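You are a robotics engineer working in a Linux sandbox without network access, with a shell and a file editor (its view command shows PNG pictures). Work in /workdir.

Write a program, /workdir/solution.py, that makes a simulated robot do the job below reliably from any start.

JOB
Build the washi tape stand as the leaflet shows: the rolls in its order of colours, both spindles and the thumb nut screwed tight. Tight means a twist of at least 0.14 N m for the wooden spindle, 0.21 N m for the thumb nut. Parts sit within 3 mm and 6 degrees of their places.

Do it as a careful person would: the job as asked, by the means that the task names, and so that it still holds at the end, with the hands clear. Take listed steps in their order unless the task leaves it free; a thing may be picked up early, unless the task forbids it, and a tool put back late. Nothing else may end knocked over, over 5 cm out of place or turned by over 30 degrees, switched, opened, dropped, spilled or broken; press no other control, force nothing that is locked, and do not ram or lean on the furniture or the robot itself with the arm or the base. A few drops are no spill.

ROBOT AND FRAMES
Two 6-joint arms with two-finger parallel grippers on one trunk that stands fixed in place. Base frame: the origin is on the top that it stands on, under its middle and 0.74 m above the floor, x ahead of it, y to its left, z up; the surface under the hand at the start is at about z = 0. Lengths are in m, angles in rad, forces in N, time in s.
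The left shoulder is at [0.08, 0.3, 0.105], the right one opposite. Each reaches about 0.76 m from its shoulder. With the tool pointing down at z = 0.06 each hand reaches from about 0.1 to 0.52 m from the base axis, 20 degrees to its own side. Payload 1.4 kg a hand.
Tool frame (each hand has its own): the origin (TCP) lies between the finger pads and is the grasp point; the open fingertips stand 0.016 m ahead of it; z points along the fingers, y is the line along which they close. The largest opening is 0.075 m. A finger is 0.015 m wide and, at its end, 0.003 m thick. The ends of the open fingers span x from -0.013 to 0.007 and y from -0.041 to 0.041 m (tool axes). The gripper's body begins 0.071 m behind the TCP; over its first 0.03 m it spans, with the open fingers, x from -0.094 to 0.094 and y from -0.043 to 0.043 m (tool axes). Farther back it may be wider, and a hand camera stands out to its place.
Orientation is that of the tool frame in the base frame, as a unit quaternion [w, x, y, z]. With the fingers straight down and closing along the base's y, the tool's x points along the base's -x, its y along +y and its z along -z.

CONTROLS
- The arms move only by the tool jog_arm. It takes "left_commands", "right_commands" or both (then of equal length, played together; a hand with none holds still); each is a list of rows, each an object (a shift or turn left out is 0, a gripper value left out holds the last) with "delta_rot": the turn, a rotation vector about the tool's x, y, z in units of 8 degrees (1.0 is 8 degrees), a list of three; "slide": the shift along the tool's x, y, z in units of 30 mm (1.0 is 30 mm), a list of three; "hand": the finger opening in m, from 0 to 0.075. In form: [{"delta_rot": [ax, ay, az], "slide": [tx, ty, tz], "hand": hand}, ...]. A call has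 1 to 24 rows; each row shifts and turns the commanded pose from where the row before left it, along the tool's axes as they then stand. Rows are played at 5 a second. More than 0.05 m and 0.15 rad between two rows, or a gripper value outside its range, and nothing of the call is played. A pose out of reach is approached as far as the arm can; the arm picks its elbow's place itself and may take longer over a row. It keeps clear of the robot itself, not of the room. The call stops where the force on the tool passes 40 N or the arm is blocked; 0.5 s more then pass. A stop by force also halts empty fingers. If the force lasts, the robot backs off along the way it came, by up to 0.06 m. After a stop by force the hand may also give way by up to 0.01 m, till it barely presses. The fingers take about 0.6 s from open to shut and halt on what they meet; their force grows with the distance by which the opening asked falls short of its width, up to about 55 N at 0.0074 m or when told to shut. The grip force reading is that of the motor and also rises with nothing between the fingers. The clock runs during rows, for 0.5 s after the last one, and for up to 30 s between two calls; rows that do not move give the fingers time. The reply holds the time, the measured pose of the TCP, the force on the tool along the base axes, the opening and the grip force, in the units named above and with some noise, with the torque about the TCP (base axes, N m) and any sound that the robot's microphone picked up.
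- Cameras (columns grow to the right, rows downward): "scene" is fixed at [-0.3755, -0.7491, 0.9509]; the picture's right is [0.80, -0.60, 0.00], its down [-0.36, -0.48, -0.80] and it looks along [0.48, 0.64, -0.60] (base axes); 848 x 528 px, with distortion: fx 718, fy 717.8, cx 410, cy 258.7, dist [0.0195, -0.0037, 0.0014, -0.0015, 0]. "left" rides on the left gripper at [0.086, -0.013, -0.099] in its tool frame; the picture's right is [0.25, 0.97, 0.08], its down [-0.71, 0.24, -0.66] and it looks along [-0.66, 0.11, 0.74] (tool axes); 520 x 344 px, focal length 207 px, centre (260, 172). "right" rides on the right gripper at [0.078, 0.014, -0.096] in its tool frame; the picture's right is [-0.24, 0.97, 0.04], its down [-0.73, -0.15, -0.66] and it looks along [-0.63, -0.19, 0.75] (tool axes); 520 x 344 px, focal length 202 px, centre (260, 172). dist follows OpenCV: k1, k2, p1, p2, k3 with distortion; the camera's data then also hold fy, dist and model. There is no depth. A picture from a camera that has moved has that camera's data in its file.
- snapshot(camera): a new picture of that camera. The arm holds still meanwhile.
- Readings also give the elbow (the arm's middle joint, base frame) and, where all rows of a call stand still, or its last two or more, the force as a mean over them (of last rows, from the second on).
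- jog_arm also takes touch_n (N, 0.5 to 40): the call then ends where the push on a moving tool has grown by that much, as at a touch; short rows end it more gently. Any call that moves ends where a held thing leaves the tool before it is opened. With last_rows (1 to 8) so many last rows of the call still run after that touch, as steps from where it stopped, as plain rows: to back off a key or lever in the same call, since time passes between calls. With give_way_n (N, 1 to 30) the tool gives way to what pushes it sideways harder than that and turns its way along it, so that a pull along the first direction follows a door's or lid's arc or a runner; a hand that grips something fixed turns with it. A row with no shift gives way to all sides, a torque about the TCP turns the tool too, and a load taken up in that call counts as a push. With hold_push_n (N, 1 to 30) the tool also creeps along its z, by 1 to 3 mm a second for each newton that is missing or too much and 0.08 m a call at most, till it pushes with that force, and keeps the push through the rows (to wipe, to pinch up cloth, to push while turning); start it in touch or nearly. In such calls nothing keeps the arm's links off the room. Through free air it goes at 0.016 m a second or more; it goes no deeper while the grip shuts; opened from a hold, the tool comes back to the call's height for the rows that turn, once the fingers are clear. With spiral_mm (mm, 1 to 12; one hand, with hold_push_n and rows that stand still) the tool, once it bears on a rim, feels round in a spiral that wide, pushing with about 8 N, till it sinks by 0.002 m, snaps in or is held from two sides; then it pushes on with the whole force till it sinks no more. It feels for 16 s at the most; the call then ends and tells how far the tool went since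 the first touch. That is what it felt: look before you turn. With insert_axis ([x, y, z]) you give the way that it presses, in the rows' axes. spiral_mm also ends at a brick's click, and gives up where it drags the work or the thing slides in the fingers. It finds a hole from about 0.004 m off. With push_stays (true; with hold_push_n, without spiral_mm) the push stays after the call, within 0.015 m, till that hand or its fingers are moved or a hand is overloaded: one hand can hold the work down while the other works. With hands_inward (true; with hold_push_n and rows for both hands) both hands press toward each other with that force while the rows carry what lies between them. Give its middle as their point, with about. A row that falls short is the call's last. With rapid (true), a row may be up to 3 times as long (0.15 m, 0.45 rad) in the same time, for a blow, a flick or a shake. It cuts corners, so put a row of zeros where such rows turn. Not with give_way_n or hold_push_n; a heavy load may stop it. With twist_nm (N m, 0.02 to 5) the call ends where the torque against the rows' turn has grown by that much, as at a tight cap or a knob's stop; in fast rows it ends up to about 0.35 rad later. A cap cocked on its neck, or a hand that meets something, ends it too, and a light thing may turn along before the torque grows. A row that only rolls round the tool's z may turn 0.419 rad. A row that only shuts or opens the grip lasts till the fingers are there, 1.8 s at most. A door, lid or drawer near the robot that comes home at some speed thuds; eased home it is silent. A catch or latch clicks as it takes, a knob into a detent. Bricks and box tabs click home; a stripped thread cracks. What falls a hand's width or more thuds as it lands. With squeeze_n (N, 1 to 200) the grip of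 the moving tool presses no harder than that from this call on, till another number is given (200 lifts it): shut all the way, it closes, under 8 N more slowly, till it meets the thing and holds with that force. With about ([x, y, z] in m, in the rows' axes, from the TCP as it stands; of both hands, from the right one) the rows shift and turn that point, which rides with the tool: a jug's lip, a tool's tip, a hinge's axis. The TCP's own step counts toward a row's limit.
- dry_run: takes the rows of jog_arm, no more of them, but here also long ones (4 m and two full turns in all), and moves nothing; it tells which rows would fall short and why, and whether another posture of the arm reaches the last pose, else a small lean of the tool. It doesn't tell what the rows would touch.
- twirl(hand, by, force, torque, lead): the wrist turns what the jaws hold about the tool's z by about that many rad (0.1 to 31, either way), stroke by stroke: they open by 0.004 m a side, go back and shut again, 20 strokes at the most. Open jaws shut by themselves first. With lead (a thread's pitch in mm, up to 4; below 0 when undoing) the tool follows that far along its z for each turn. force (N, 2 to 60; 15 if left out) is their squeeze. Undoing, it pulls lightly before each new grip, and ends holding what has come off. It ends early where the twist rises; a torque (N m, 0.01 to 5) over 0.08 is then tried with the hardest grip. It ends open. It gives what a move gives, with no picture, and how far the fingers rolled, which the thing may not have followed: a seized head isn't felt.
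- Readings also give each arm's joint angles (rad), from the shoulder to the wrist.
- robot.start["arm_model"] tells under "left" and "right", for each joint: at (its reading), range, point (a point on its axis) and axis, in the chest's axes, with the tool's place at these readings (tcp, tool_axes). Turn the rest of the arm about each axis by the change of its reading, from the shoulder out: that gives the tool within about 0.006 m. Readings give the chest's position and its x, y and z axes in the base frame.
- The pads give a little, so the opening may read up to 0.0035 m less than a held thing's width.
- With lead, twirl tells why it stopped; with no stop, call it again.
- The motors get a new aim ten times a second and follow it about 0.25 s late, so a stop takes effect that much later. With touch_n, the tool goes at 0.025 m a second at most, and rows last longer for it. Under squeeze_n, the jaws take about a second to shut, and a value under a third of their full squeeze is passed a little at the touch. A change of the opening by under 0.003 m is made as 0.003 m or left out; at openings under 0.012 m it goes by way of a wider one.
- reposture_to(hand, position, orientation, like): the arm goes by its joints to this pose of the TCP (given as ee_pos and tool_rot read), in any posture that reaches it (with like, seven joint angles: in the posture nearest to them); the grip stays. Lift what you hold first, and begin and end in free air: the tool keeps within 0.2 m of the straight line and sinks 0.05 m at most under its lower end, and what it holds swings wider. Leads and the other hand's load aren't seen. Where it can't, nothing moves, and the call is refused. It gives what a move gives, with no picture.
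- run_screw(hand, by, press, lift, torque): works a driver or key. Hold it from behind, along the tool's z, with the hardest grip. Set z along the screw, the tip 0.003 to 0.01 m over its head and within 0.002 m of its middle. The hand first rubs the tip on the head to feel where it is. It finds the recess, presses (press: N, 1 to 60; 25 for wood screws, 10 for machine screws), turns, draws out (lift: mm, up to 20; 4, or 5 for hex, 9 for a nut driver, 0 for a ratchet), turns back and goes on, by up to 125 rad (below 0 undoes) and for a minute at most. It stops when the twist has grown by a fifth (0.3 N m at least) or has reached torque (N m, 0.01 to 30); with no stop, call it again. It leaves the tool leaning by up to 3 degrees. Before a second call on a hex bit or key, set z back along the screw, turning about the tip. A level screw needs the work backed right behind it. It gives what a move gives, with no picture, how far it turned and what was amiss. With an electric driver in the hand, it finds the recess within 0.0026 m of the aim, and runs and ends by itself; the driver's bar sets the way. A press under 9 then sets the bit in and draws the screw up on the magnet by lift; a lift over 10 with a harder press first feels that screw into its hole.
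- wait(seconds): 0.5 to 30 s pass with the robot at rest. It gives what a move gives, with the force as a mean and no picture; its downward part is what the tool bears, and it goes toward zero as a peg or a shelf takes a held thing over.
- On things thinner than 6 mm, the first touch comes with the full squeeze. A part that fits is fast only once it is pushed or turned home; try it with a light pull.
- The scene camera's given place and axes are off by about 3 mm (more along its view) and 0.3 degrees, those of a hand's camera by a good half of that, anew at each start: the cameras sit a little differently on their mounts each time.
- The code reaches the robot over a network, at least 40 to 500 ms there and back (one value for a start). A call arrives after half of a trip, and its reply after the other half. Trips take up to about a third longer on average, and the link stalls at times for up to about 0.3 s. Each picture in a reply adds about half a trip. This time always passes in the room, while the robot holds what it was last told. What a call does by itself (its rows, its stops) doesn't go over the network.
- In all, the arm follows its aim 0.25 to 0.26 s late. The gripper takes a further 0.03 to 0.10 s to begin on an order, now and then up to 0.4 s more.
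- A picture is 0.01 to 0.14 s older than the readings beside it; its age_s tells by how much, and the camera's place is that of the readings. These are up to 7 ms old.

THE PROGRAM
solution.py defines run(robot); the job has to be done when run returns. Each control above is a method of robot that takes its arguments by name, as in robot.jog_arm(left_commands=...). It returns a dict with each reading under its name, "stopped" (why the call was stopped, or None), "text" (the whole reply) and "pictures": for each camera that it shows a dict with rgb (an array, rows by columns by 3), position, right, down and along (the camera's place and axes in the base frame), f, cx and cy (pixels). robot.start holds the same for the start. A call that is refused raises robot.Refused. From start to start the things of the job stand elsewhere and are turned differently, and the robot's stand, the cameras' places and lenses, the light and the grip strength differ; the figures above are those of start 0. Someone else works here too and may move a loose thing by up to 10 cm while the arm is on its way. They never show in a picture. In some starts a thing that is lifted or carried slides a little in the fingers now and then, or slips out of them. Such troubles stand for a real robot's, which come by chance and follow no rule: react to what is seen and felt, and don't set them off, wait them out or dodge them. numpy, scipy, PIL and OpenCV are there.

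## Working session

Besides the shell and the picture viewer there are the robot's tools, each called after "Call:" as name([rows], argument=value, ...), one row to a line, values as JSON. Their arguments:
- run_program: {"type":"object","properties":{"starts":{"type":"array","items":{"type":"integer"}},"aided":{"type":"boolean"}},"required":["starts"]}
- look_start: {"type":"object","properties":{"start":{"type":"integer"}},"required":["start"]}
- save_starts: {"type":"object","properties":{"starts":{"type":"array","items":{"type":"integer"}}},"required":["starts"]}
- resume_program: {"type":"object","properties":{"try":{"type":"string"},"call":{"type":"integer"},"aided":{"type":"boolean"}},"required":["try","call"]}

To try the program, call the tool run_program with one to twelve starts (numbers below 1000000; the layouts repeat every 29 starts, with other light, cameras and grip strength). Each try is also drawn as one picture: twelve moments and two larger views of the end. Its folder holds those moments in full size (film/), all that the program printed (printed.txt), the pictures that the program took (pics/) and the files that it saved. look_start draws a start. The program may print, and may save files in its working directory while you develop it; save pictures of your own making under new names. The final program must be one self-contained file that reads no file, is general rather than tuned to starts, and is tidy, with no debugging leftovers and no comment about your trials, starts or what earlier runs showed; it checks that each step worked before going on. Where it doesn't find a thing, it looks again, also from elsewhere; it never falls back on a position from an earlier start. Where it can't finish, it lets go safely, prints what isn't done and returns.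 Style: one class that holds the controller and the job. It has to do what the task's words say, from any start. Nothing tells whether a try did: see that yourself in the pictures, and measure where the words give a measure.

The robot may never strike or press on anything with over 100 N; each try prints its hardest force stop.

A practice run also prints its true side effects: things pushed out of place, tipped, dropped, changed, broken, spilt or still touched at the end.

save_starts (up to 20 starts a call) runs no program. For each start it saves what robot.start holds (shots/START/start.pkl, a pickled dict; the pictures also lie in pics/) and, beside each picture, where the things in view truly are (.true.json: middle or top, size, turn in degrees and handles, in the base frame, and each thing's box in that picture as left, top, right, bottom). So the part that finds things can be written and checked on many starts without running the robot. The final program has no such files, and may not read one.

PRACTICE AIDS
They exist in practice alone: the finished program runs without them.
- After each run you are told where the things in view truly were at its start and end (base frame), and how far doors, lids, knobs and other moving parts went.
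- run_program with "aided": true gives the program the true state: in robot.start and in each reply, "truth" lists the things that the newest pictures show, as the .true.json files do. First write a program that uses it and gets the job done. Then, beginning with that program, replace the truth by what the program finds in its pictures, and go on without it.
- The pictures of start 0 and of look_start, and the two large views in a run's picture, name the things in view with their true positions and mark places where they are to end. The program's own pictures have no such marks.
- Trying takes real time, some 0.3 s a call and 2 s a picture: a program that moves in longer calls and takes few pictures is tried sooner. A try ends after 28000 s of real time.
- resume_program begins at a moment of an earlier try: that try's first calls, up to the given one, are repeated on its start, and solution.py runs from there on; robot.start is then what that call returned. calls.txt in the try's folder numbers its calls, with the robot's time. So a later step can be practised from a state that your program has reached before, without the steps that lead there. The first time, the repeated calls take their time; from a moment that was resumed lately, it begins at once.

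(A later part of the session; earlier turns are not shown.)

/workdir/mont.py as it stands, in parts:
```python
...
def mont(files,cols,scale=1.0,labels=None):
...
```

```bash
cd /workdir && ls runs/043_start522/pics | grep png | tr '\n' ' ' | cut -c1-6000; cat sh.py; cat mont.py
```

```text
000_left.png 000_right.png 000_scene.png 004_scene.png 007_right.png 010_right.png 012_right.png 015_right.png 019_left.png 021_left.png 024_left.png 026_left.png 029_left.png 031_left.png 034_left.png 036_left.png 039_scene.png 041_right.png 044_right.png 047_right.png 049_right.png 053_left.png 056_left.png 058_left.png 061_left.png 063_left.png 066_left.png 068_left.png 070_left.png 073_left.png 075_left.png 085_left.png 095_right.png 098_right.png 1000_right.png 1002_right.png 1004_right.png 1007_left.png 1009_left.png 1011_left.png 1013_left.png 1015_left.png 1017_left.png 1019_left.png 1021_left.png 1025_scene.png 1027_right.png 1029_right.png 1031_right.png 1033_right.png 1036_left.png 1038_left.png 1040_left.png 1042_left.png 1044_left.png 1046_left.png 1048_left.png 1050_left.png 1052_scene.png 1054_right.png 1056_right.png 1058_right.png 1060_right.png 1063_left.png 1065_left.png 1067_left.png 1069_left.png 1071_left.png 1073_left.png 1075_left.png 1077_left.png 1081_scene.png 1083_right.png 1085_right.png 1087_right.png 1089_right.png 1092_left.png 1094_left.png 1096_left.png 1098_left.png 109_right.png 1100_left.png 1102_left.png 1104_left.png 1106_left.png 1108_scene.png 1110_right.png 1112_right.png 1114_right.png 1116_right.png 1119_left.png 1121_left.png 1123_left.png 1125_left.png 1127_left.png 1129_left.png 1131_left.png 1133_left.png 1137_scene.png 1139_right.png 1141_right.png 1143_right.png 1145_right.png 1148_left.png 1150_left.png 1152_left.png 1154_left.png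 1156_left.png 1158_left.png 1160_left.png 1162_left.png 1164_scene.png 1166_right.png 1168_right.png 1170_right.png 1172_right.png 1175_left.png 1177_left.png 1179_left.png 117_left.png 1181_left.png 1183_left.png 1185_left.png 1187_left.png 1189_left.png 119_left.png 129_left.png 132_left.png 149_left.png 154_left.png 160_left.png 165_left.png 171_left.png 176_left.png 182_left.png 187_left.png 194_left.png 199_left.png 205_left.png 210_left.png 216_left.png 221_left.png 228_left.png 233_left.png 240_left.png 245_left.png 258_left.png 261_right.png 263_right.png 274_right.png 282_left.png 284_left.png 293_left.png 295_left.png 311_left.png 317_left.png 323_left.png 329_left.png 334_left.png 339_left.png 345_left.png 350_left.png 355_left.png 361_left.png 367_left.png 373_left.png 379_left.png 392_left.png 394_left.png 396_left.png 404_left.png 406_left.png 415_left.png 418_left.png 420_left.png 422_left.png 433_left.png 435_left.png 442_left.png 445_left.png 447_left.png 449_left.png 459_left.png 461_left.png 476_left.png 478_left.png 486_left.png 490_left.png 492_left.png 494_left.png 502_left.png 504_left.png 513_left.png 516_left.png 518_left.png 520_left.png 530_left.png 532_left.png 539_left.png 542_left.png 546_right.png 548_right.png 558_right.png 559_right.png 560_right.png 562_right.png 563_right.png 564_right.png 592_right.png 593_right.png 594_right.png 596_right.png 597_right.png 598_right.png 629_right.png 636_right.png 638_right.png 664_right.png 665_right.png 666_right.png 668_right.png 669_right.png 670_right.png 683_right.png 684_right.png 685_right.png 687_right.png 688_right.png 689_right.png 695_right.png 698_right.png 700_right.png 702_right.png 709_right.png 711_right.png 717_right.png 720_right.png 724_left.png 726_left.png 733_left.png 735_left.png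 741_left.png 744_left.png 746_left.png 748_left.png 754_left.png 756_left.png 763_left.png 766_left.png 770_left.png 772_left.png 782_left.png 784_left.png 786_left.png 788_left.png 790_scene.png 792_right.png 794_right.png 796_right.png 798_right.png 801_left.png 803_left.png 805_left.png 807_left.png 809_left.png 811_left.png 813_left.png 815_left.png 817_scene.png 819_right.png 821_right.png 823_right.png 825_right.png 828_left.png 830_left.png 832_left.png 834_left.png 836_left.png 838_left.png 840_left.png 842_left.png 847_scene.png 849_right.png 851_right.png 853_right.png 855_right.png 858_left.png 860_left.png 862_left.png 864_left.png 866_left.png 868_left.png 870_left.png 872_left.png 874_scene.png 876_right.png 878_right.png 880_right.png 882_right.png 885_left.png 887_left.png 889_left.png 891_left.png 893_left.png 895_left.png 897_left.png 899_left.png 904_scene.png 906_right.png 908_right.png 910_right.png 912_right.png 915_left.png 917_left.png 919_left.png 921_left.png 923_left.png 925_left.png 927_left.png 929_left.png 931_scene.png 933_right.png 935_right.png 937_right.png 939_right.png 942_left.png 944_left.png 946_left.png 948_left.png 950_left.png 952_left.png 954_left.png 956_left.png 961_left.png 963_left.png 965_left.png 967_left.png 969_scene.png 971_right.png 973_right.png 975_right.png 977_right.png 980_left.png 982_left.png 984_left.png 986_left.png 988_left.png 990_left.png 992_left.png 994_left.png 996_scene.png 998_right.png 
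import sys,glob,os
from mont import *
# usage: sh.py run first last cols scale [gamma]
run=glob.glob('runs/'+sys.argv[1]+'*')[0] if not os.path.isdir('runs/'+sys.argv[1]) else 'runs/'+sys.argv[1]
fs=sorted(glob.glob(run+'/pics/*.png'),key=lambda f:int(os.path.basename(f).split('_')[0]))
fs=fs[int(sys.argv[2]):int(sys.argv[3]) or None]
g=float(sys.argv[6]) if len(sys.argv)>6 else 1
ims=[(255*(cv2.resize(cv2.imread(f),(520,344),interpolation=cv2.INTER_AREA)/255.)**g).astype(np.uint8) for f in fs]
cv2.imwrite('tmp/m1.jpg',mont(ims,int(sys.argv[4]),float(sys.argv[5]),[os.path.basename(f)[:-4] for f in fs]))
import cv2,numpy as np,sys
def mont(files,cols,scale=1.0,labels=None):
    ims=[cv2.imread(f) if isinstance(f,str) else f for f in files]
    ims=[cv2.resize(i,None,fx=scale,fy=scale,interpolation=cv2.INTER_AREA if scale<1 else cv2.INTER_CUBIC) for i in ims]
    h=max(i.shape[0] for i in ims);w=max(i.shape[1] for i in ims)
    rows=(len(ims)+cols-1)//cols
    o=np.zeros((rows*h,cols*w,3),np.uint8)
    for k,i in enumerate(ims):
        i=i.copy()
        if labels: cv2.putText(i,str(labels[k]),(4,16),0,0.55,(0,255,255),2)
        o[k//cols*h:k//cols*h+i.shape[0],k%cols*w:k%cols*w+i.shape[1]]=i
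    return o
```

```bash
cd /workdir && cat > pm.py <<'E'
import sys,glob,os
from mont import *
# usage: pm.py run firstnum lastnum cols scale [gamma]
run='runs/'+sys.argv[1]
fs=sorted(glob.glob(run+'/pics/*.png'),key=lambda f:int(os.path.basename(f).split('_')[0]))
fs=[f for f in fs if int(sys.argv[2])<=int(os.path.basename(f).split('_')[0])<=int(sys.argv[3])]
g=float(sys.argv[6]) if len(sys.argv)>6 else 1
ims=[(255*(cv2.resize(cv2.imread(f),(520,344),interpolation=cv2.INTER_AREA)/255.)**g).astype(np.uint8) for f in fs]
cv2.imwrite('tmp/m1.jpg',mont(ims,int(sys.argv[4]),float(sys.argv[5]),[os.path.basename(f)[:-4] for f in fs]))
E
python3 pm.py 043_start522 756 794 3 1.0; sed -n 708,730p runs/043_start522/calls.txt
```

```text
708 1277.6 s jog_arm
709 1278.1 s snapshot
710 1279.7 s jog_arm
711 1281.2 s jog_arm
712 1281.6 s snapshot
713 1287.8 s jog_arm
714 1289.3 s jog_arm
715 1289.7 s snapshot
716 1291.5 s jog_arm
717 1291.9 s snapshot
718 1293.2 s jog_arm
719 1294.4 s jog_arm
720 1296.6 s jog_arm
721 1298.1 s jog_arm
722 1303.5 s jog_arm
723 1304.4 s jog_arm
724 1305.7 s jog_arm
725 1306.8 s jog_arm
726 1309.2 s jog_arm
727 1309.6 s snapshot
728 1312.6 s jog_arm
729 1313.0 s snapshot
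730 1316.7 s jog_arm
```

View /workdir/tmp/m1.jpg

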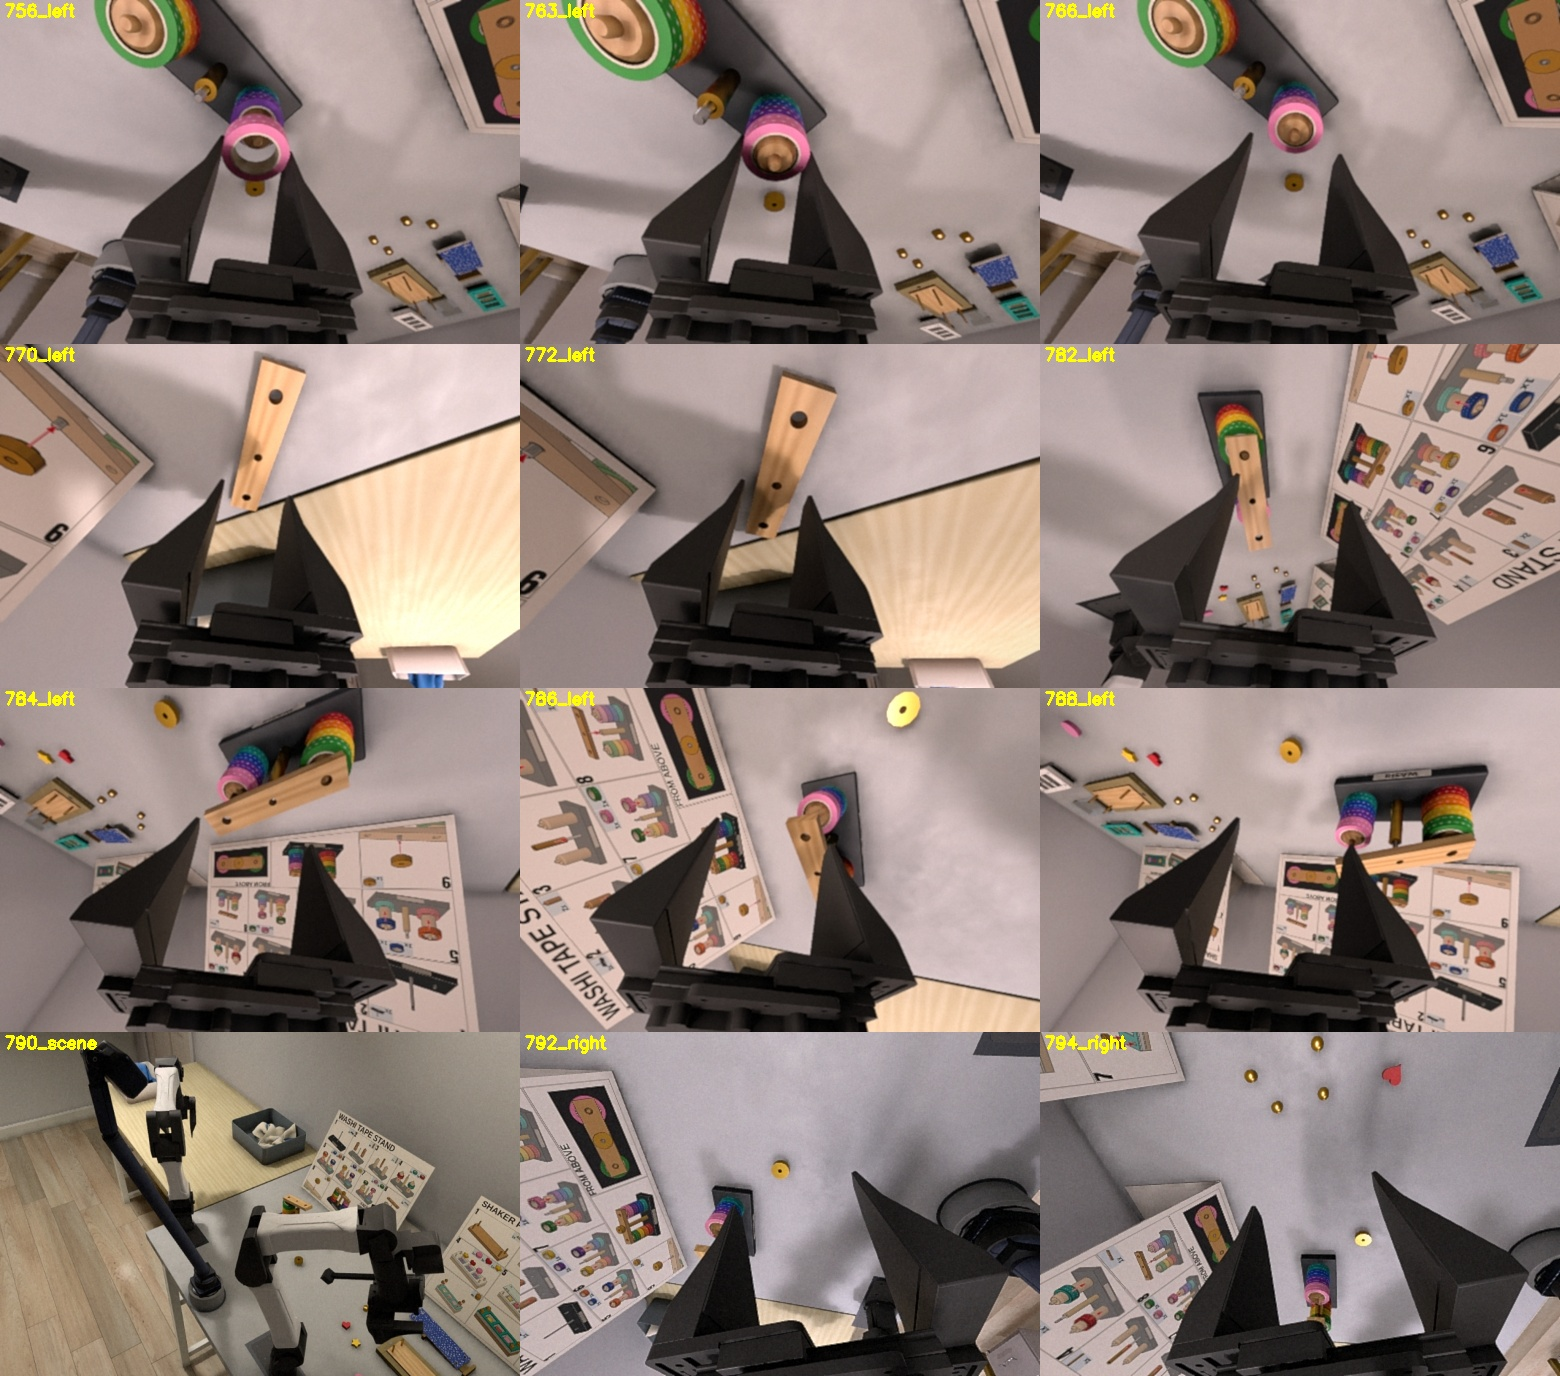

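```bash
cd /workdir && python3 pm.py 043_start522 546 698 4 0.75; grep -c . runs/042_start450/calls.txt; awk 'NF>4' runs/04[23]_start*/calls.txt | head
```

```text
613
```

View /workdir/tmp/m1.jpg

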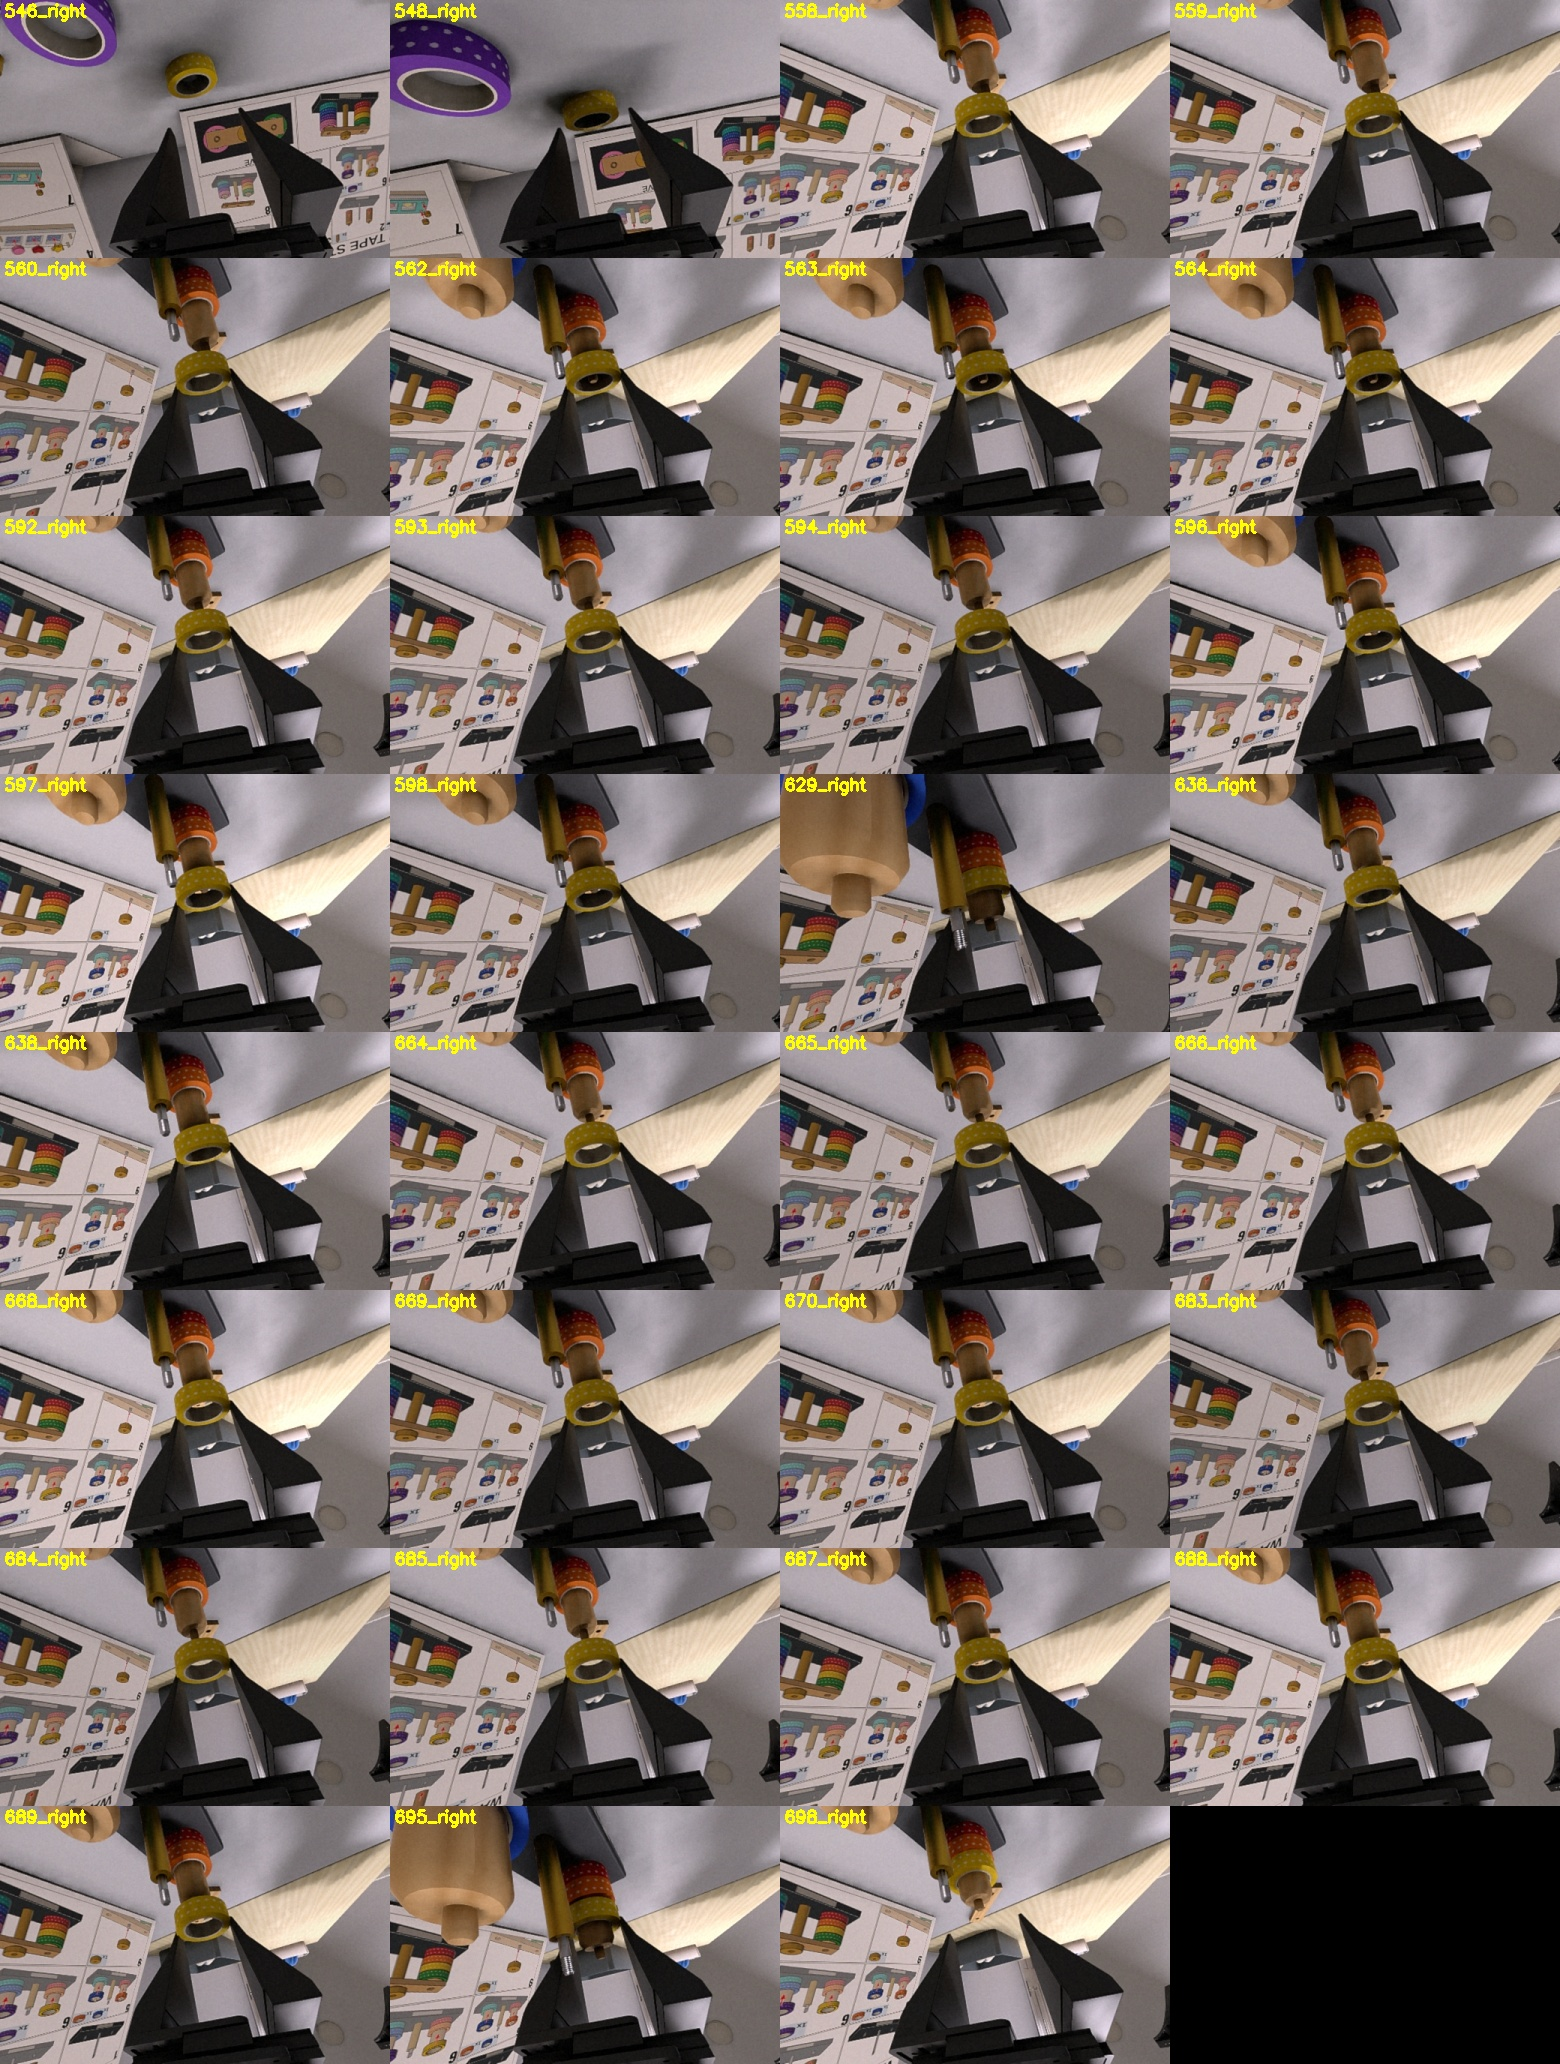

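```bash
cd /workdir && cat full.py; cat dev.py | head -150; cp full.py solution.py; cat drop1.py
```

```text
import sys,glob; sys.path.insert(0,'/workdir')
from dev import *
def main(r): StandBuilder(r).build()
def run(robot): harness(robot,main)
"""Development harness: logging proxy, checkpoints."""
import sys,pickle,time,os,traceback
sys.path.insert(0,'/workdir')
from core import *
import core
np.set_printoptions(precision=2,suppress=True,linewidth=220)
def packed(r): return dict(r,pictures={c:dict(p,rgb=cv2.imencode('.png',p['rgb'])[1]) for c,p in r.get('pictures',{}).items()})
class Proxy:
    dry=False
    def __init__(s,robot):
        s._r=robot;s.start=dict(robot.start);s.Refused=robot.Refused
        s.log=[('start',{},packed(s.start))];s.last=s.start;s.truth=s.start.get('truth');s.base=0
    def __getattr__(s,name):
        def f(**k):
            r=getattr(s._r,name)(**k);s.log.append((name,k,packed(r)))
            if 'time' in r: s.last=r
            if r.get('truth'): s.truth=r['truth']
            extra=[x for x in r.get('text','').split('\n') if x and not x.startswith(('left','right','chest','time','stops so'))]
            if name!='snapshot' and 'torque grew' not in r.get('text','') and any(w in ' '.join(extra) for w in('hear','sound','thud','crack','click','stop','short')): print('TEXT',s.n,extra)
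            return r
        return f
    @property
    def n(s): return s.base+len(s.log)-1
def fmt(x):
    if isinstance(x,(float,np.floating)): return '%.2f'%x
    if isinstance(x,np.ndarray): return '['+' '.join(('%.1f' if np.abs(x).max()>1.001 else '%.2f')%v for v in x.ravel())+']'
    if isinstance(x,(tuple,list)): return '('+' '.join(fmt(v) for v in x)+')'
    return str(x)
def say(b,*a): print('#%d %.0fs'%(b.robot.n,b.robot.last['time']),*[fmt(x) for x in a],flush=True)
STATES=[]
def said(b,v,arm):
    h=arm.held;sc=v.scores;v.seen={k:bool(x>=MATCH) for k,x in sc.items()}
    STATES.append((b.robot.n,v.p,v.R,v.gap,{p.name:b._frame(p) for p in b._known_parts()},dict(v.seen),sc))
    b.say(' look',sum(x==True for x in v.seen.values()),'base',sc.get('base'),[(n[:6],sc[n]) for n,x in v.seen.items() if x==False],*(('held',sc.get(h.name),h.p*1e3,h.R[:2,2]*57.3) if h else ()))
def where(b,part,seat=None):
    p,R=b._frame(part);l=(p-b.base.p)@b.base.R
    l[0]-=np.round(l[0]/STUD_OFFSET)*STUD_OFFSET
    return l*1e3,R[:2,2]*57.3
def true(b,part):
    p,R=b._frame(part);key=part.name.split()[0] if part.kind=='roll' else ''
    L=[t for t in b.robot.truth or [] if key in t['name'] and part.kind in t['name']]
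    if not L: return ''
    t=min(L,key=lambda t:length(p[:2]-t['centre'][:2]));return 'T',np.r_[t['centre'][:2],t['foot_top_z'][0]]*1e3,int(t['yaw']),t['tilt']
def checkpoint(b,tag):
    r=b.robot;b.robot=None
    pickle.dump((r.n,b),open(f'ck_{r.n}.pkl','wb'));b.robot=r
    b.say('== STEP',tag)
def setback(b):
    e=sys.exc_info()[1];b.say('SETBACK',repr(e)[:150])
    if type(e) is not RuntimeError: traceback.print_exc(file=sys.stdout)
for f in (say,said,where,true,checkpoint,setback): setattr(StandBuilder,f.__name__,f)
def restore(robot,path):
    n,b=pickle.load(open(path,'rb'));b.robot=robot;robot.base=n
    for part in b.parts: part.shape=SHAPES[part.kind]
    return b
def harness(robot,main):
    so=sys.stdout;sys.stdout=open('out.txt','w',buffering=1)
    r=Proxy(robot)
    try: main(r)
    except Exception:
        traceback.print_exc(file=sys.stdout);print(traceback.format_exc()[-400:],file=so)
    import resource;print('MEM',resource.getrusage(0).ru_maxrss//1024,'CPU',int(time.process_time()))
    pickle.dump(r.log,open('log.pkl','wb'));pickle.dump((r.base,STATES),open('states.pkl','wb'))
    sys.stdout=so
"""practice: put parts into awkward places by opening the jaws there, and take views of them"""
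import sys,glob; sys.path.insert(0,'/workdir')
from dev import *
rng=np.random.default_rng(1)
def awkward(b,part):
    others=[o for o in b._known_parts() if o is not part and o.carrier is None and o.kind in('roll','bar')]
    for _ in range(60):
        a=rng.uniform(0,6.28);d=about('z',a)[:,0]
        if rng.random()<.4 or not others:
            side=rng.choice([-1,1]);d=side*b.base.R[:,1];edge=b.base.p+b.base.R@[rng.uniform(-.07,.07),side*.035,.018]
        else:
            o=others[rng.integers(len(others))]
            if o.kind=='bar': d=o.R[:,1]*rng.choice([-1,1])
            edge=o.p+d*(.022 if o.kind=='roll' else .014)+UP*o.shape.height
        R,h=(np.eye(3),part.shape.middle[2])
        if part.kind in('spindle','tube','bar'): R,h=b._lying(part,heading(d)+rng.choice([0,np.pi])+rng.normal()*.3)
        mid=edge+d*part.shape.size*rng.uniform(.2,.65)+UP*(h+rng.uniform(.012,.03))
        if b._is_bare(mid+d*.03) and length(mid[:2]-[.06,.3])>.16: yield mid-R@part.shape.middle,R
def drop(b,arm):
    part=arm.held
    for p,R in awkward(b,part):
        reach=b._reaches(arm,part,None,p,R,(0,.02))
        if reach.cost.min()<6:
            b._travel(arm,b._joints_for(arm,*b._tool_for(arm,p,R,reach.R[0,reach.cost.argmin()])))
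            b._grip(arm,part.opening);b.robot.wait(seconds=1);b.say('DROPPED',part.name,p*1e3)
            raise RuntimeError('practice drop')
done=set()
pick=StandBuilder._pick
def _pick(b,arm,part,p,R):
    pick(b,arm,part,p,R)
    if part.name not in done: done.add(part.name);drop(b,arm)
StandBuilder._pick=_pick
again=StandBuilder._find_again
def _again(b,part):
    b.checkpoint('again '+part.name)
    try: again(b,part)
    finally:
        key=part.name.split()[0] if part.kind=='roll' else ''
        b.say('AGAIN',part.name,part.p is not None and ((part.p+part.R@part.shape.middle)*1e3,np.degrees(np.arccos(np.clip(part.R[2,2],-1,1)))),[(np.array(t['centre'])*1e3,t['tilt']) for t in b.robot.truth or [] if key in t['name'] and part.kind in t['name'] and 'cap' not in t['name']])
StandBuilder._find_again=_again
def main(r):
    b=StandBuilder(r);b._survey()
    for part in b.to_do:
        b.setbacks,b.false_alarms=0,set();b.say('== PART',part.name)
        for k in range(6):
            try:
                if k: b._recover()
                b.handled=part;b._find_missing(part)
                while (pl:=b._plan(part) or b._plan_clearing(part)).part is not part:
                    b.say('CLEARING',pl.part.name);pick(b,pl.arm,pl.part,pl.p,pl.R);b._set_down(pl.arm,*pl.stop);b._find_missing(part)
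                b._pick(pl.arm,part,pl.p,pl.R);b._check_hold(pl.arm);b._put_aside(pl.arm)
                b.say('OK',part.name,k,pl.arm.held is None,b.true(part))
                if pl.arm.held: b._recover()
                break
            except RuntimeError: b.setback();b.setbacks+=1
        else:
            b.say('LOST',part.name)
            if part.p is None: b.parts.remove(part)
def run(robot): harness(robot,main)
```

Call:
run_program(starts=[522,529,530,531,532,533,534,535], aided=true)

```text
start 522: the program ran to its end; ended at 1434 s after 745 calls; force stops 0; side effects: none; picture: runs/044_start522/film.png
truly, at the start (base frame, m): iron stand base middle [0.383, 0.088, 0.051], turned -91.0 degrees; brass tube middle [0.196, 0.02, 0.032], turned -101.0 degrees; orange dotty washi roll middle [0.259, 0.18, 0.007], turned 52.0 degrees; yellow dotty washi roll middle [0.464, -0.144, 0.007], turned -161.0 degrees; green dotty washi roll middle [0.273, 0.089, 0.007], turned -131.0 degrees; teal dotty washi roll middle [0.317, 0.316, 0.007], turned 39.0 degrees; blue dotty washi roll middle [0.185, 0.305, 0.007], turned 26.0 degrees; purple dotty washi roll middle [0.403, -0.208, 0.007], turned -76.0 degrees; pink dotty washi roll middle [0.114, 0.121, 0.007], turned 125.0 degrees; keeper bar middle [0.439, 0.295, 0.005], turned -133.0 degrees; wooden spindle middle [0.469, 0.179, 0.014], turned -38.0 degrees; wooden spindle middle [0.456, 0.065, 0.014], turned -75.0 degrees; thumb nut middle [0.299, -0.038, 0.007], turned 114.0 degrees; brass press cap middle [0.419, -0.267, 0.006], turned 86.0 degrees; brass press cap middle [0.358, -0.277, 0.006], turned 116.0 degrees; brass press cap middle [0.447, -0.305, 0.006], turned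 117.0 degrees
truly, at the end (base frame, m): iron stand base middle [0.378, 0.09, 0.051], turned -92.0 degrees; brass tube middle [0.379, 0.09, 0.05], turned -129.0 degrees; red dotty washi roll middle [0.381, 0.138, 0.025], turned 72.0 degrees; orange dotty washi roll middle [0.38, 0.138, 0.04], turned -11.0 degrees; yellow dotty washi roll middle [0.381, 0.137, 0.055], turned -110.0 degrees; green dotty washi roll middle [0.38, 0.138, 0.07], turned -109.0 degrees; teal dotty washi roll middle [0.377, 0.042, 0.025], turned 67.0 degrees; blue dotty washi roll middle [0.376, 0.042, 0.04], turned -51.0 degrees; purple dotty washi roll middle [0.376, 0.042, 0.055], turned -142.0 degrees; pink dotty washi roll middle [0.376, 0.043, 0.07], turned -148.0 degrees; keeper bar middle [0.379, 0.091, 0.087], turned 87.0 degrees; wooden spindle middle [0.38, 0.138, 0.054], turned 47.0 degrees; wooden spindle middle [0.376, 0.042, 0.054], turned -44.0 degrees; thumb nut middle [0.378, 0.09, 0.099], turned -139.0 degrees; pink disc charm middle [0.204, -0.417, 0.004], turned -35.0 degrees; yellow star charm middle [0.263, -0.342, 0.004], turned -68.0 degrees

start 529: the program ran to its end; ended at 964 s after 629 calls; force stops 0; side effects: none; picture: runs/044_start529/film.png
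truly, at the start (base frame, m): iron stand base middle [0.305, 0.164, 0.042], turned 18.0 degrees; brass tube middle [0.329, 0.023, 0.023], turned -75.0 degrees; red dotty washi roll middle [0.478, 0.035, -0.002], turned -79.0 degrees; orange dotty washi roll middle [0.281, 0.08, -0.002], turned 114.0 degrees; yellow dotty washi roll middle [0.132, 0.217, -0.002], turned 94.0 degrees; green dotty washi roll middle [0.367, 0.057, -0.002], turned -163.0 degrees; teal dotty washi roll middle [0.122, -0.002, -0.002], turned -18.0 degrees; blue dotty washi roll middle [0.467, 0.189, -0.002], turned 21.0 degrees; purple dotty washi roll middle [0.161, -0.089, -0.002], turned -73.0 degrees; pink dotty washi roll middle [0.407, -0.138, -0.002], turned -137.0 degrees; keeper bar middle [0.308, 0.375, -0.004], turned -28.0 degrees; wooden spindle middle [0.21, 0.006, 0.005], turned 92.0 degrees; wooden spindle middle [0.412, -0.071, 0.005], turned 6.0 degrees; thumb nut middle [0.423, 0.067, -0.002], turned 33.0 degrees; brass press cap middle [0.394, -0.308, -0.003], turned 139.0 degrees; brass press cap middle [0.358, -0.257, -0.003], turned 133.0 degrees
truly, at the end (base frame, m): iron stand base middle [0.305, 0.165, 0.042], turned 17.0 degrees; brass tube middle [0.305, 0.164, 0.041], turned -9.0 degrees; red dotty washi roll middle [0.258, 0.15, 0.016], turned -89.0 degrees; orange dotty washi roll middle [0.258, 0.15, 0.031], turned -178.0 degrees; yellow dotty washi roll middle [0.258, 0.15, 0.046], turned 89.0 degrees; green dotty washi roll middle [0.258, 0.151, 0.061], turned 162.0 degrees; teal dotty washi roll middle [0.351, 0.179, 0.016], turned -82.0 degrees; blue dotty washi roll middle [0.35, 0.179, 0.031], turned 120.0 degrees; purple dotty washi roll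 middle [0.35, 0.179, 0.046], turned -3.0 degrees; pink dotty washi roll middle [0.35, 0.179, 0.061], turned -96.0 degrees; keeper bar middle [0.305, 0.165, 0.078], turned 17.0 degrees; wooden spindle middle [0.259, 0.15, 0.045], turned -55.0 degrees; thumb nut middle [0.305, 0.165, 0.09], turned 86.0 degrees; pink disc charm middle [0.253, -0.385, -0.005], turned -44.0 degrees; plaque back middle [0.32, -0.416, 0.018], turned -92.0 degrees; thick spacer frame middle [0.244, -0.619, 0.01], turned -92.0 degrees

start 530: the program ran to its end; ended at 1222 s after 686 calls; force stops 0; side effects: none; picture: runs/044_start530/film.png
truly, at the start (base frame, m): iron stand base middle [0.33, 0.302, 0.045], turned -80.0 degrees; brass tube middle [0.241, 0.16, 0.026], turned -116.0 degrees; red dotty washi roll middle [0.325, 0.02, 0.002], turned 93.0 degrees; orange dotty washi roll middle [0.118, 0.511, 0.002], turned -73.0 degrees; yellow dotty washi roll middle [0.337, 0.536, 0.002], turned 77.0 degrees; green dotty washi roll middle [0.11, -0.01, 0.002], turned 49.0 degrees; teal dotty washi roll middle [0.311, 0.484, 0.002], turned 54.0 degrees; blue dotty washi roll middle [0.423, 0.344, 0.002], turned 10.0 degrees; purple dotty washi roll middle [0.421, 0.061, 0.002], turned -132.0 degrees; pink dotty washi roll middle [0.206, 0.126, 0.002], turned 142.0 degrees; keeper bar middle [0.141, 0.371, -0.001], turned 86.0 degrees; wooden spindle middle [0.336, 0.149, 0.008], turned 21.0 degrees; wooden spindle middle [0.449, 0.243, 0.008], turned -85.0 degrees; thumb nut middle [0.181, 0.201, 0.001], turned -179.0 degrees; starry backing board middle [0.381, -0.246, 0.01], turned -94.0 degrees; shaker plaque leaflet middle [0.571, -0.3, 0.127],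 turned -94.0 degrees
truly, at the end (base frame, m): iron stand base middle [0.329, 0.302, 0.045], turned -80.0 degrees; brass tube middle [0.329, 0.302, 0.044], turned -63.0 degrees; red dotty washi roll middle [0.32, 0.35, 0.02], turned -169.0 degrees; orange dotty washi roll middle [0.32, 0.349, 0.035], turned -100.0 degrees; yellow dotty washi roll middle [0.321, 0.349, 0.05], turned 56.0 degrees; green dotty washi roll middle [0.321, 0.349, 0.065], turned 70.0 degrees; teal dotty washi roll middle [0.336, 0.255, 0.02], turned -49.0 degrees; blue dotty washi roll middle [0.336, 0.255, 0.035], turned -76.0 degrees; purple dotty washi roll middle [0.337, 0.254, 0.05], turned -70.0 degrees; pink dotty washi roll middle [0.337, 0.255, 0.065], turned 167.0 degrees; keeper bar middle [0.33, 0.302, 0.082], turned -80.0 degrees; wooden spindle middle [0.321, 0.349, 0.049], turned 169.0 degrees; wooden spindle middle [0.337, 0.255, 0.049], turned -134.0 degrees; thumb nut middle [0.329, 0.302, 0.094], turned 16.0 degrees; thick spacer frame middle [0.186, -0.437, 0.013], turned -94.0 degrees; clear pane middle [0.276, -0.444, 0.01], turned -94.0 degrees

start 531: the program ran to its end; ended at 1199 s after 638 calls; force stops 0; side effects: none; picture: runs/044_start531/film.png
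truly, at the start (base frame, m): iron stand base middle [0.393, 0.187, 0.043], turned -66.0 degrees; brass tube middle [0.246, 0.088, 0.025], turned -102.0 degrees; red dotty washi roll middle [0.456, 0.012, 0.0], turned 22.0 degrees; orange dotty washi roll middle [0.194, 0.207, 0.0], turned 148.0 degrees; yellow dotty washi roll middle [0.368, 0.021, 0.0], turned 172.0 degrees; green dotty washi roll middle [0.419, -0.103, 0.0], turned -175.0 degrees; teal dotty washi roll middle [0.302, 0.361, 0.0], turned -67.0 degrees; blue dotty washi roll middle [0.166, 0.314, 0.0], turned 92.0 degrees; purple dotty washi roll middle [0.488, 0.349, 0.0], turned 37.0 degrees; pink dotty washi roll middle [0.196, 0.459, 0.0], turned -144.0 degrees; keeper bar middle [0.447, 0.416, -0.003], turned 169.0 degrees; wooden spindle middle [0.157, 0.397, 0.006], turned -36.0 degrees; wooden spindle middle [0.089, 0.089, 0.006], turned -82.0 degrees; thumb nut middle [0.28, 0.179, -0.001], turned 160.0 degrees; starry backing board middle [0.4, -0.335, 0.008], turned -95.0 degrees; plaque back middle [0.291, -0.325, 0.02], turned -95.0 degrees
truly, at the end (base frame, m): iron stand base middle [0.393, 0.187, 0.043], turned -66.0 degrees; brass tube middle [0.392, 0.187, 0.043], turned -124.0 degrees; red dotty washi roll middle [0.372, 0.231, 0.018], turned -35.0 degrees; orange dotty washi roll middle [0.372, 0.231, 0.033], turned 90.0 degrees; yellow dotty washi roll middle [0.373, 0.231, 0.048], turned 168.0 degrees; green dotty washi roll middle [0.373, 0.231, 0.063], turned -136.0 degrees; teal dotty washi roll middle [0.413, 0.144, 0.018], turned -139.0 degrees; blue dotty washi roll middle [0.412, 0.144, 0.033], turned -19.0 degrees; purple dotty washi roll middle [0.412,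 0.144, 0.048], turned 118.0 degrees; pink dotty washi roll middle [0.412, 0.143, 0.063], turned 150.0 degrees; keeper bar middle [0.393, 0.186, 0.08], turned 114.0 degrees; wooden spindle middle [0.413, 0.143, 0.047], turned -155.0 degrees; wooden spindle middle [0.373, 0.231, 0.047], turned 156.0 degrees; thumb nut middle [0.393, 0.187, 0.092], turned -51.0 degrees; thick spacer frame middle [0.204, -0.524, 0.011], turned -95.0 degrees; clear pane middle [0.294, -0.531, 0.008], turned -95.0 degrees

start 532: the program ran to its end; ended at 1094 s after 657 calls; force stops 0; side effects: none; picture: runs/044_start532/film.png
truly, at the start (base frame, m): iron stand base middle [0.346, 0.083, 0.041], turned -84.0 degrees; brass tube middle [0.247, 0.137, 0.023], turned -122.0 degrees; red dotty washi roll middle [0.433, 0.12, -0.002], turned -76.0 degrees; orange dotty washi roll middle [0.371, -0.189, -0.002], turned 166.0 degrees; yellow dotty washi roll middle [0.344, 0.241, -0.002], turned 122.0 degrees; green dotty washi roll middle [0.459, -0.252, -0.002], turned 168.0 degrees; teal dotty washi roll middle [0.501, 0.301, -0.002], turned -4.0 degrees; blue dotty washi roll middle [0.477, 0.163, -0.002], turned 44.0 degrees; purple dotty washi roll middle [0.333, -0.045, -0.002], turned 115.0 degrees; pink dotty washi roll middle [0.205, 0.045, -0.002], turned -123.0 degrees; keeper bar middle [0.417, 0.221, -0.004], turned -89.0 degrees; wooden spindle middle [0.419, -0.134, 0.005], turned 124.0 degrees; wooden spindle middle [0.196, -0.104, 0.005], turned 169.0 degrees; thumb nut middle [0.057, -0.121, -0.002], turned 33.0 degrees; brass press cap middle [0.4, -0.304, -0.003], turned 56.0 degrees; brass press cap middle [0.39, -0.243, -0.003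], turned 88.0 degrees
truly, at the end (base frame, m): iron stand base middle [0.346, 0.083, 0.041], turned -84.0 degrees; brass tube middle [0.345, 0.083, 0.041], turned -157.0 degrees; red dotty washi roll middle [0.341, 0.131, 0.016], turned 60.0 degrees; orange dotty washi roll middle [0.34, 0.131, 0.031], turned 179.0 degrees; yellow dotty washi roll middle [0.341, 0.131, 0.046], turned 55.0 degrees; green dotty washi roll middle [0.341, 0.131, 0.061], turned -126.0 degrees; teal dotty washi roll middle [0.35, 0.036, 0.016], turned -106.0 degrees; blue dotty washi roll middle [0.35, 0.035, 0.031], turned 124.0 degrees; purple dotty washi roll middle [0.35, 0.034, 0.046], turned 140.0 degrees; pink dotty washi roll middle [0.351, 0.035, 0.061], turned -101.0 degrees; keeper bar middle [0.345, 0.083, 0.078], turned 96.0 degrees; wooden spindle middle [0.341, 0.13, 0.045], turned -142.0 degrees; thumb nut middle [0.346, 0.083, 0.09], turned 65.0 degrees; pink disc charm middle [0.23, -0.441, -0.005], turned -77.0 degrees; plaque back middle [0.313, -0.466, 0.018], turned -91.0 degrees; yellow star charm middle [0.196, -0.34, -0.005], turned -32.0 degrees

start 533: the program ran to its end; ended at 953 s after 671 calls; force stops 0; side effects: none; picture: runs/044_start533/film.png
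truly, at the start (base frame, m): iron stand base middle [0.348, 0.204, 0.05], turned 88.0 degrees; brass tube middle [0.327, 0.07, 0.031], turned -108.0 degrees; red dotty washi roll middle [0.319, 0.413, 0.007], turned 39.0 degrees; orange dotty washi roll middle [0.318, -0.009, 0.007], turned 21.0 degrees; yellow dotty washi roll middle [0.494, 0.267, 0.007], turned -107.0 degrees; green dotty washi roll middle [0.517, 0.143, 0.007], turned 34.0 degrees; teal dotty washi roll middle [0.128, -0.013, 0.007], turned 6.0 degrees; purple dotty washi roll middle [0.478, 0.08, 0.007], turned 135.0 degrees; pink dotty washi roll middle [0.372, 0.075, 0.007], turned -143.0 degrees; keeper bar middle [0.457, 0.396, 0.004], turned 6.0 degrees; wooden spindle middle [0.445, 0.144, 0.013], turned 29.0 degrees; wooden spindle middle [0.405, -0.054, 0.013], turned 126.0 degrees; thumb nut middle [0.245, 0.169, 0.006], turned -79.0 degrees; starry backing board middle [0.409, -0.301, 0.012], turned -97.0 degrees; brass press cap middle [0.367, -0.2, 0.006], turned 42.0 degrees; plaque back middle [0.292, -0.32, 0.027], turned -97.0 degrees
truly, at the end (base frame, m): iron stand base middle [0.348, 0.204, 0.05], turned 88.0 degrees; brass tube middle [0.349, 0.204, 0.049], turned -77.0 degrees; red dotty washi roll middle [0.346, 0.156, 0.025], turned -31.0 degrees; orange dotty washi roll middle [0.347, 0.156, 0.04], turned 62.0 degrees; yellow dotty washi roll middle [0.347, 0.156, 0.055], turned -142.0 degrees; green dotty washi roll middle [0.347, 0.155, 0.07], turned 35.0 degrees; teal dotty washi roll middle [0.349, 0.251, 0.025], turned 119.0 degrees; blue dotty washi roll middle [0.351, 0.252, 0.04], turned -58.0 degrees; purple dotty washi roll middle [0.35, 0.251,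 0.055], turned -74.0 degrees; pink dotty washi roll middle [0.35, 0.252, 0.07], turned -64.0 degrees; keeper bar middle [0.349, 0.204, 0.087], turned -92.0 degrees; wooden spindle middle [0.346, 0.156, 0.054], turned 69.0 degrees; wooden spindle middle [0.35, 0.252, 0.054], turned 167.0 degrees; thumb nut middle [0.348, 0.204, 0.099], turned 86.0 degrees; thick spacer frame middle [0.197, -0.515, 0.018], turned -97.0 degrees; clear pane middle [0.287, -0.526, 0.015], turned -97.0 degrees

start 534: the program ran to its end; ended at 925 s after 591 calls; force stops 0; side effects: none; picture: runs/044_start534/film.png
truly, at the start (base frame, m): iron stand base middle [0.344, 0.345, 0.05], turned -84.0 degrees; brass tube middle [0.258, 0.28, 0.031], turned -85.0 degrees; red dotty washi roll middle [0.342, 0.543, 0.007], turned -104.0 degrees; orange dotty washi roll middle [0.472, 0.139, 0.007], turned 12.0 degrees; yellow dotty washi roll middle [0.193, 0.569, 0.007], turned -112.0 degrees; green dotty washi roll middle [0.067, 0.601, 0.007], turned 91.0 degrees; teal dotty washi roll middle [0.171, 0.46, 0.007], turned -156.0 degrees; purple dotty washi roll middle [0.432, 0.448, 0.007], turned 177.0 degrees; pink dotty washi roll middle [0.439, 0.268, 0.007], turned 168.0 degrees; keeper bar middle [0.454, 0.579, 0.004], turned -85.0 degrees; wooden spindle middle [0.267, 0.618, 0.013], turned -131.0 degrees; wooden spindle middle [0.39, 0.141, 0.013], turned -13.0 degrees; thumb nut middle [0.362, 0.193, 0.006], turned 36.0 degrees; teal front frame middle [0.446, -0.351, 0.015], turned -87.0 degrees; clear pane middle [0.356, -0.356, 0.015], turned -87.0 degrees; thick spacer frame middle [0.266, -0.361, 0.018], turned -87.0 degrees
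truly, at the end (base frame, m): iron stand base middle [0.342, 0.345, 0.05], turned -84.0 degrees; brass tube middle [0.341, 0.345, 0.049], turned -98.0 degrees; red dotty washi roll middle [0.336, 0.392, 0.025], turned -99.0 degrees; orange dotty washi roll middle [0.337, 0.392, 0.04], turned 34.0 degrees; yellow dotty washi roll middle [0.337, 0.392, 0.055], turned -136.0 degrees; green dotty washi roll middle [0.338, 0.393, 0.07], turned 9.0 degrees; teal dotty washi roll middle [0.346, 0.297, 0.025], turned 76.0 degrees; blue dotty washi roll middle [0.347, 0.297, 0.04], turned -75.0 degrees; purple dotty washi roll middle [0.347, 0.297, 0.055], turned 27.0 degrees; pink dotty washi roll middle [0.347, 0.297, 0.07], turned -131.0 degrees; keeper bar middle [0.341, 0.344, 0.087], turned 96.0 degrees; wooden spindle middle [0.347, 0.297, 0.054], turned -3.0 degrees; wooden spindle middle [0.337, 0.392, 0.054], turned 146.0 degrees; thumb nut middle [0.342, 0.345, 0.099], turned 136.0 degrees; thick spacer frame middle [0.266, -0.361, 0.018], turned -87.0 degrees; clear pane middle [0.356, -0.356, 0.015], turned -87.0 degrees

start 535: the program ran to its end; ended at 1306 s after 651 calls; force stops 0; side effects: none; picture: runs/044_start535/film.png
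truly, at the start (base frame, m): iron stand base middle [0.284, 0.071, 0.045], turned 176.0 degrees; brass tube middle [0.227, -0.006, 0.026], turned -45.0 degrees; red dotty washi roll middle [0.475, 0.079, 0.002], turned 11.0 degrees; orange dotty washi roll middle [0.47, -0.171, 0.002], turned -126.0 degrees; yellow dotty washi roll middle [0.362, -0.015, 0.002], turned -143.0 degrees; green dotty washi roll middle [0.277, 0.33, 0.002], turned 54.0 degrees; teal dotty washi roll middle [0.374, -0.077, 0.002], turned 28.0 degrees; blue dotty washi roll middle [0.268, 0.234, 0.002], turned -106.0 degrees; purple dotty washi roll middle [0.164, 0.264, 0.002], turned 79.0 degrees; pink dotty washi roll middle [0.372, -0.139, 0.002], turned 16.0 degrees; keeper bar middle [0.349, 0.279, -0.001], turned 107.0 degrees; wooden spindle middle [0.448, 0.246, 0.008], turned -66.0 degrees; wooden spindle middle [0.437, 0.125, 0.008], turned 58.0 degrees; thumb nut middle [0.121, 0.182, 0.001], turned -69.0 degrees; brass press cap middle [0.39, -0.33, 0.001], turned 62.0 degrees; brass press cap middle [0.338, -0.274, 0.001], turned 126.0 degrees
truly, at the end (base frame, m): iron stand base middle [0.285, 0.07, 0.045], turned 176.0 degrees; brass tube middle [0.284, 0.07, 0.044], turned 9.0 degrees; red dotty washi roll middle [0.333, 0.067, 0.02], turned 170.0 degrees; orange dotty washi roll middle [0.333, 0.067, 0.035], turned -64.0 degrees; yellow dotty washi roll middle [0.333, 0.067, 0.05], turned -153.0 degrees; green dotty washi roll middle [0.332, 0.067, 0.065], turned 22.0 degrees; teal dotty washi roll middle [0.237, 0.075, 0.02], turned -63.0 degrees; blue dotty washi roll middle [0.237, 0.073, 0.035], turned -121.0 degrees; purple dotty washi roll middle [0.237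, 0.075, 0.05], turned 22.0 degrees; pink dotty washi roll middle [0.237, 0.074, 0.065], turned 107.0 degrees; keeper bar middle [0.285, 0.071, 0.082], turned 175.0 degrees; wooden spindle middle [0.332, 0.067, 0.049], turned 177.0 degrees; wooden spindle middle [0.237, 0.074, 0.049], turned 74.0 degrees; thumb nut middle [0.285, 0.07, 0.094], turned 6.0 degrees; pink disc charm middle [0.269, -0.409, -0.001], turned -87.0 degrees; yellow star charm middle [0.245, -0.331, -0.001], turned -81.0 degrees
```

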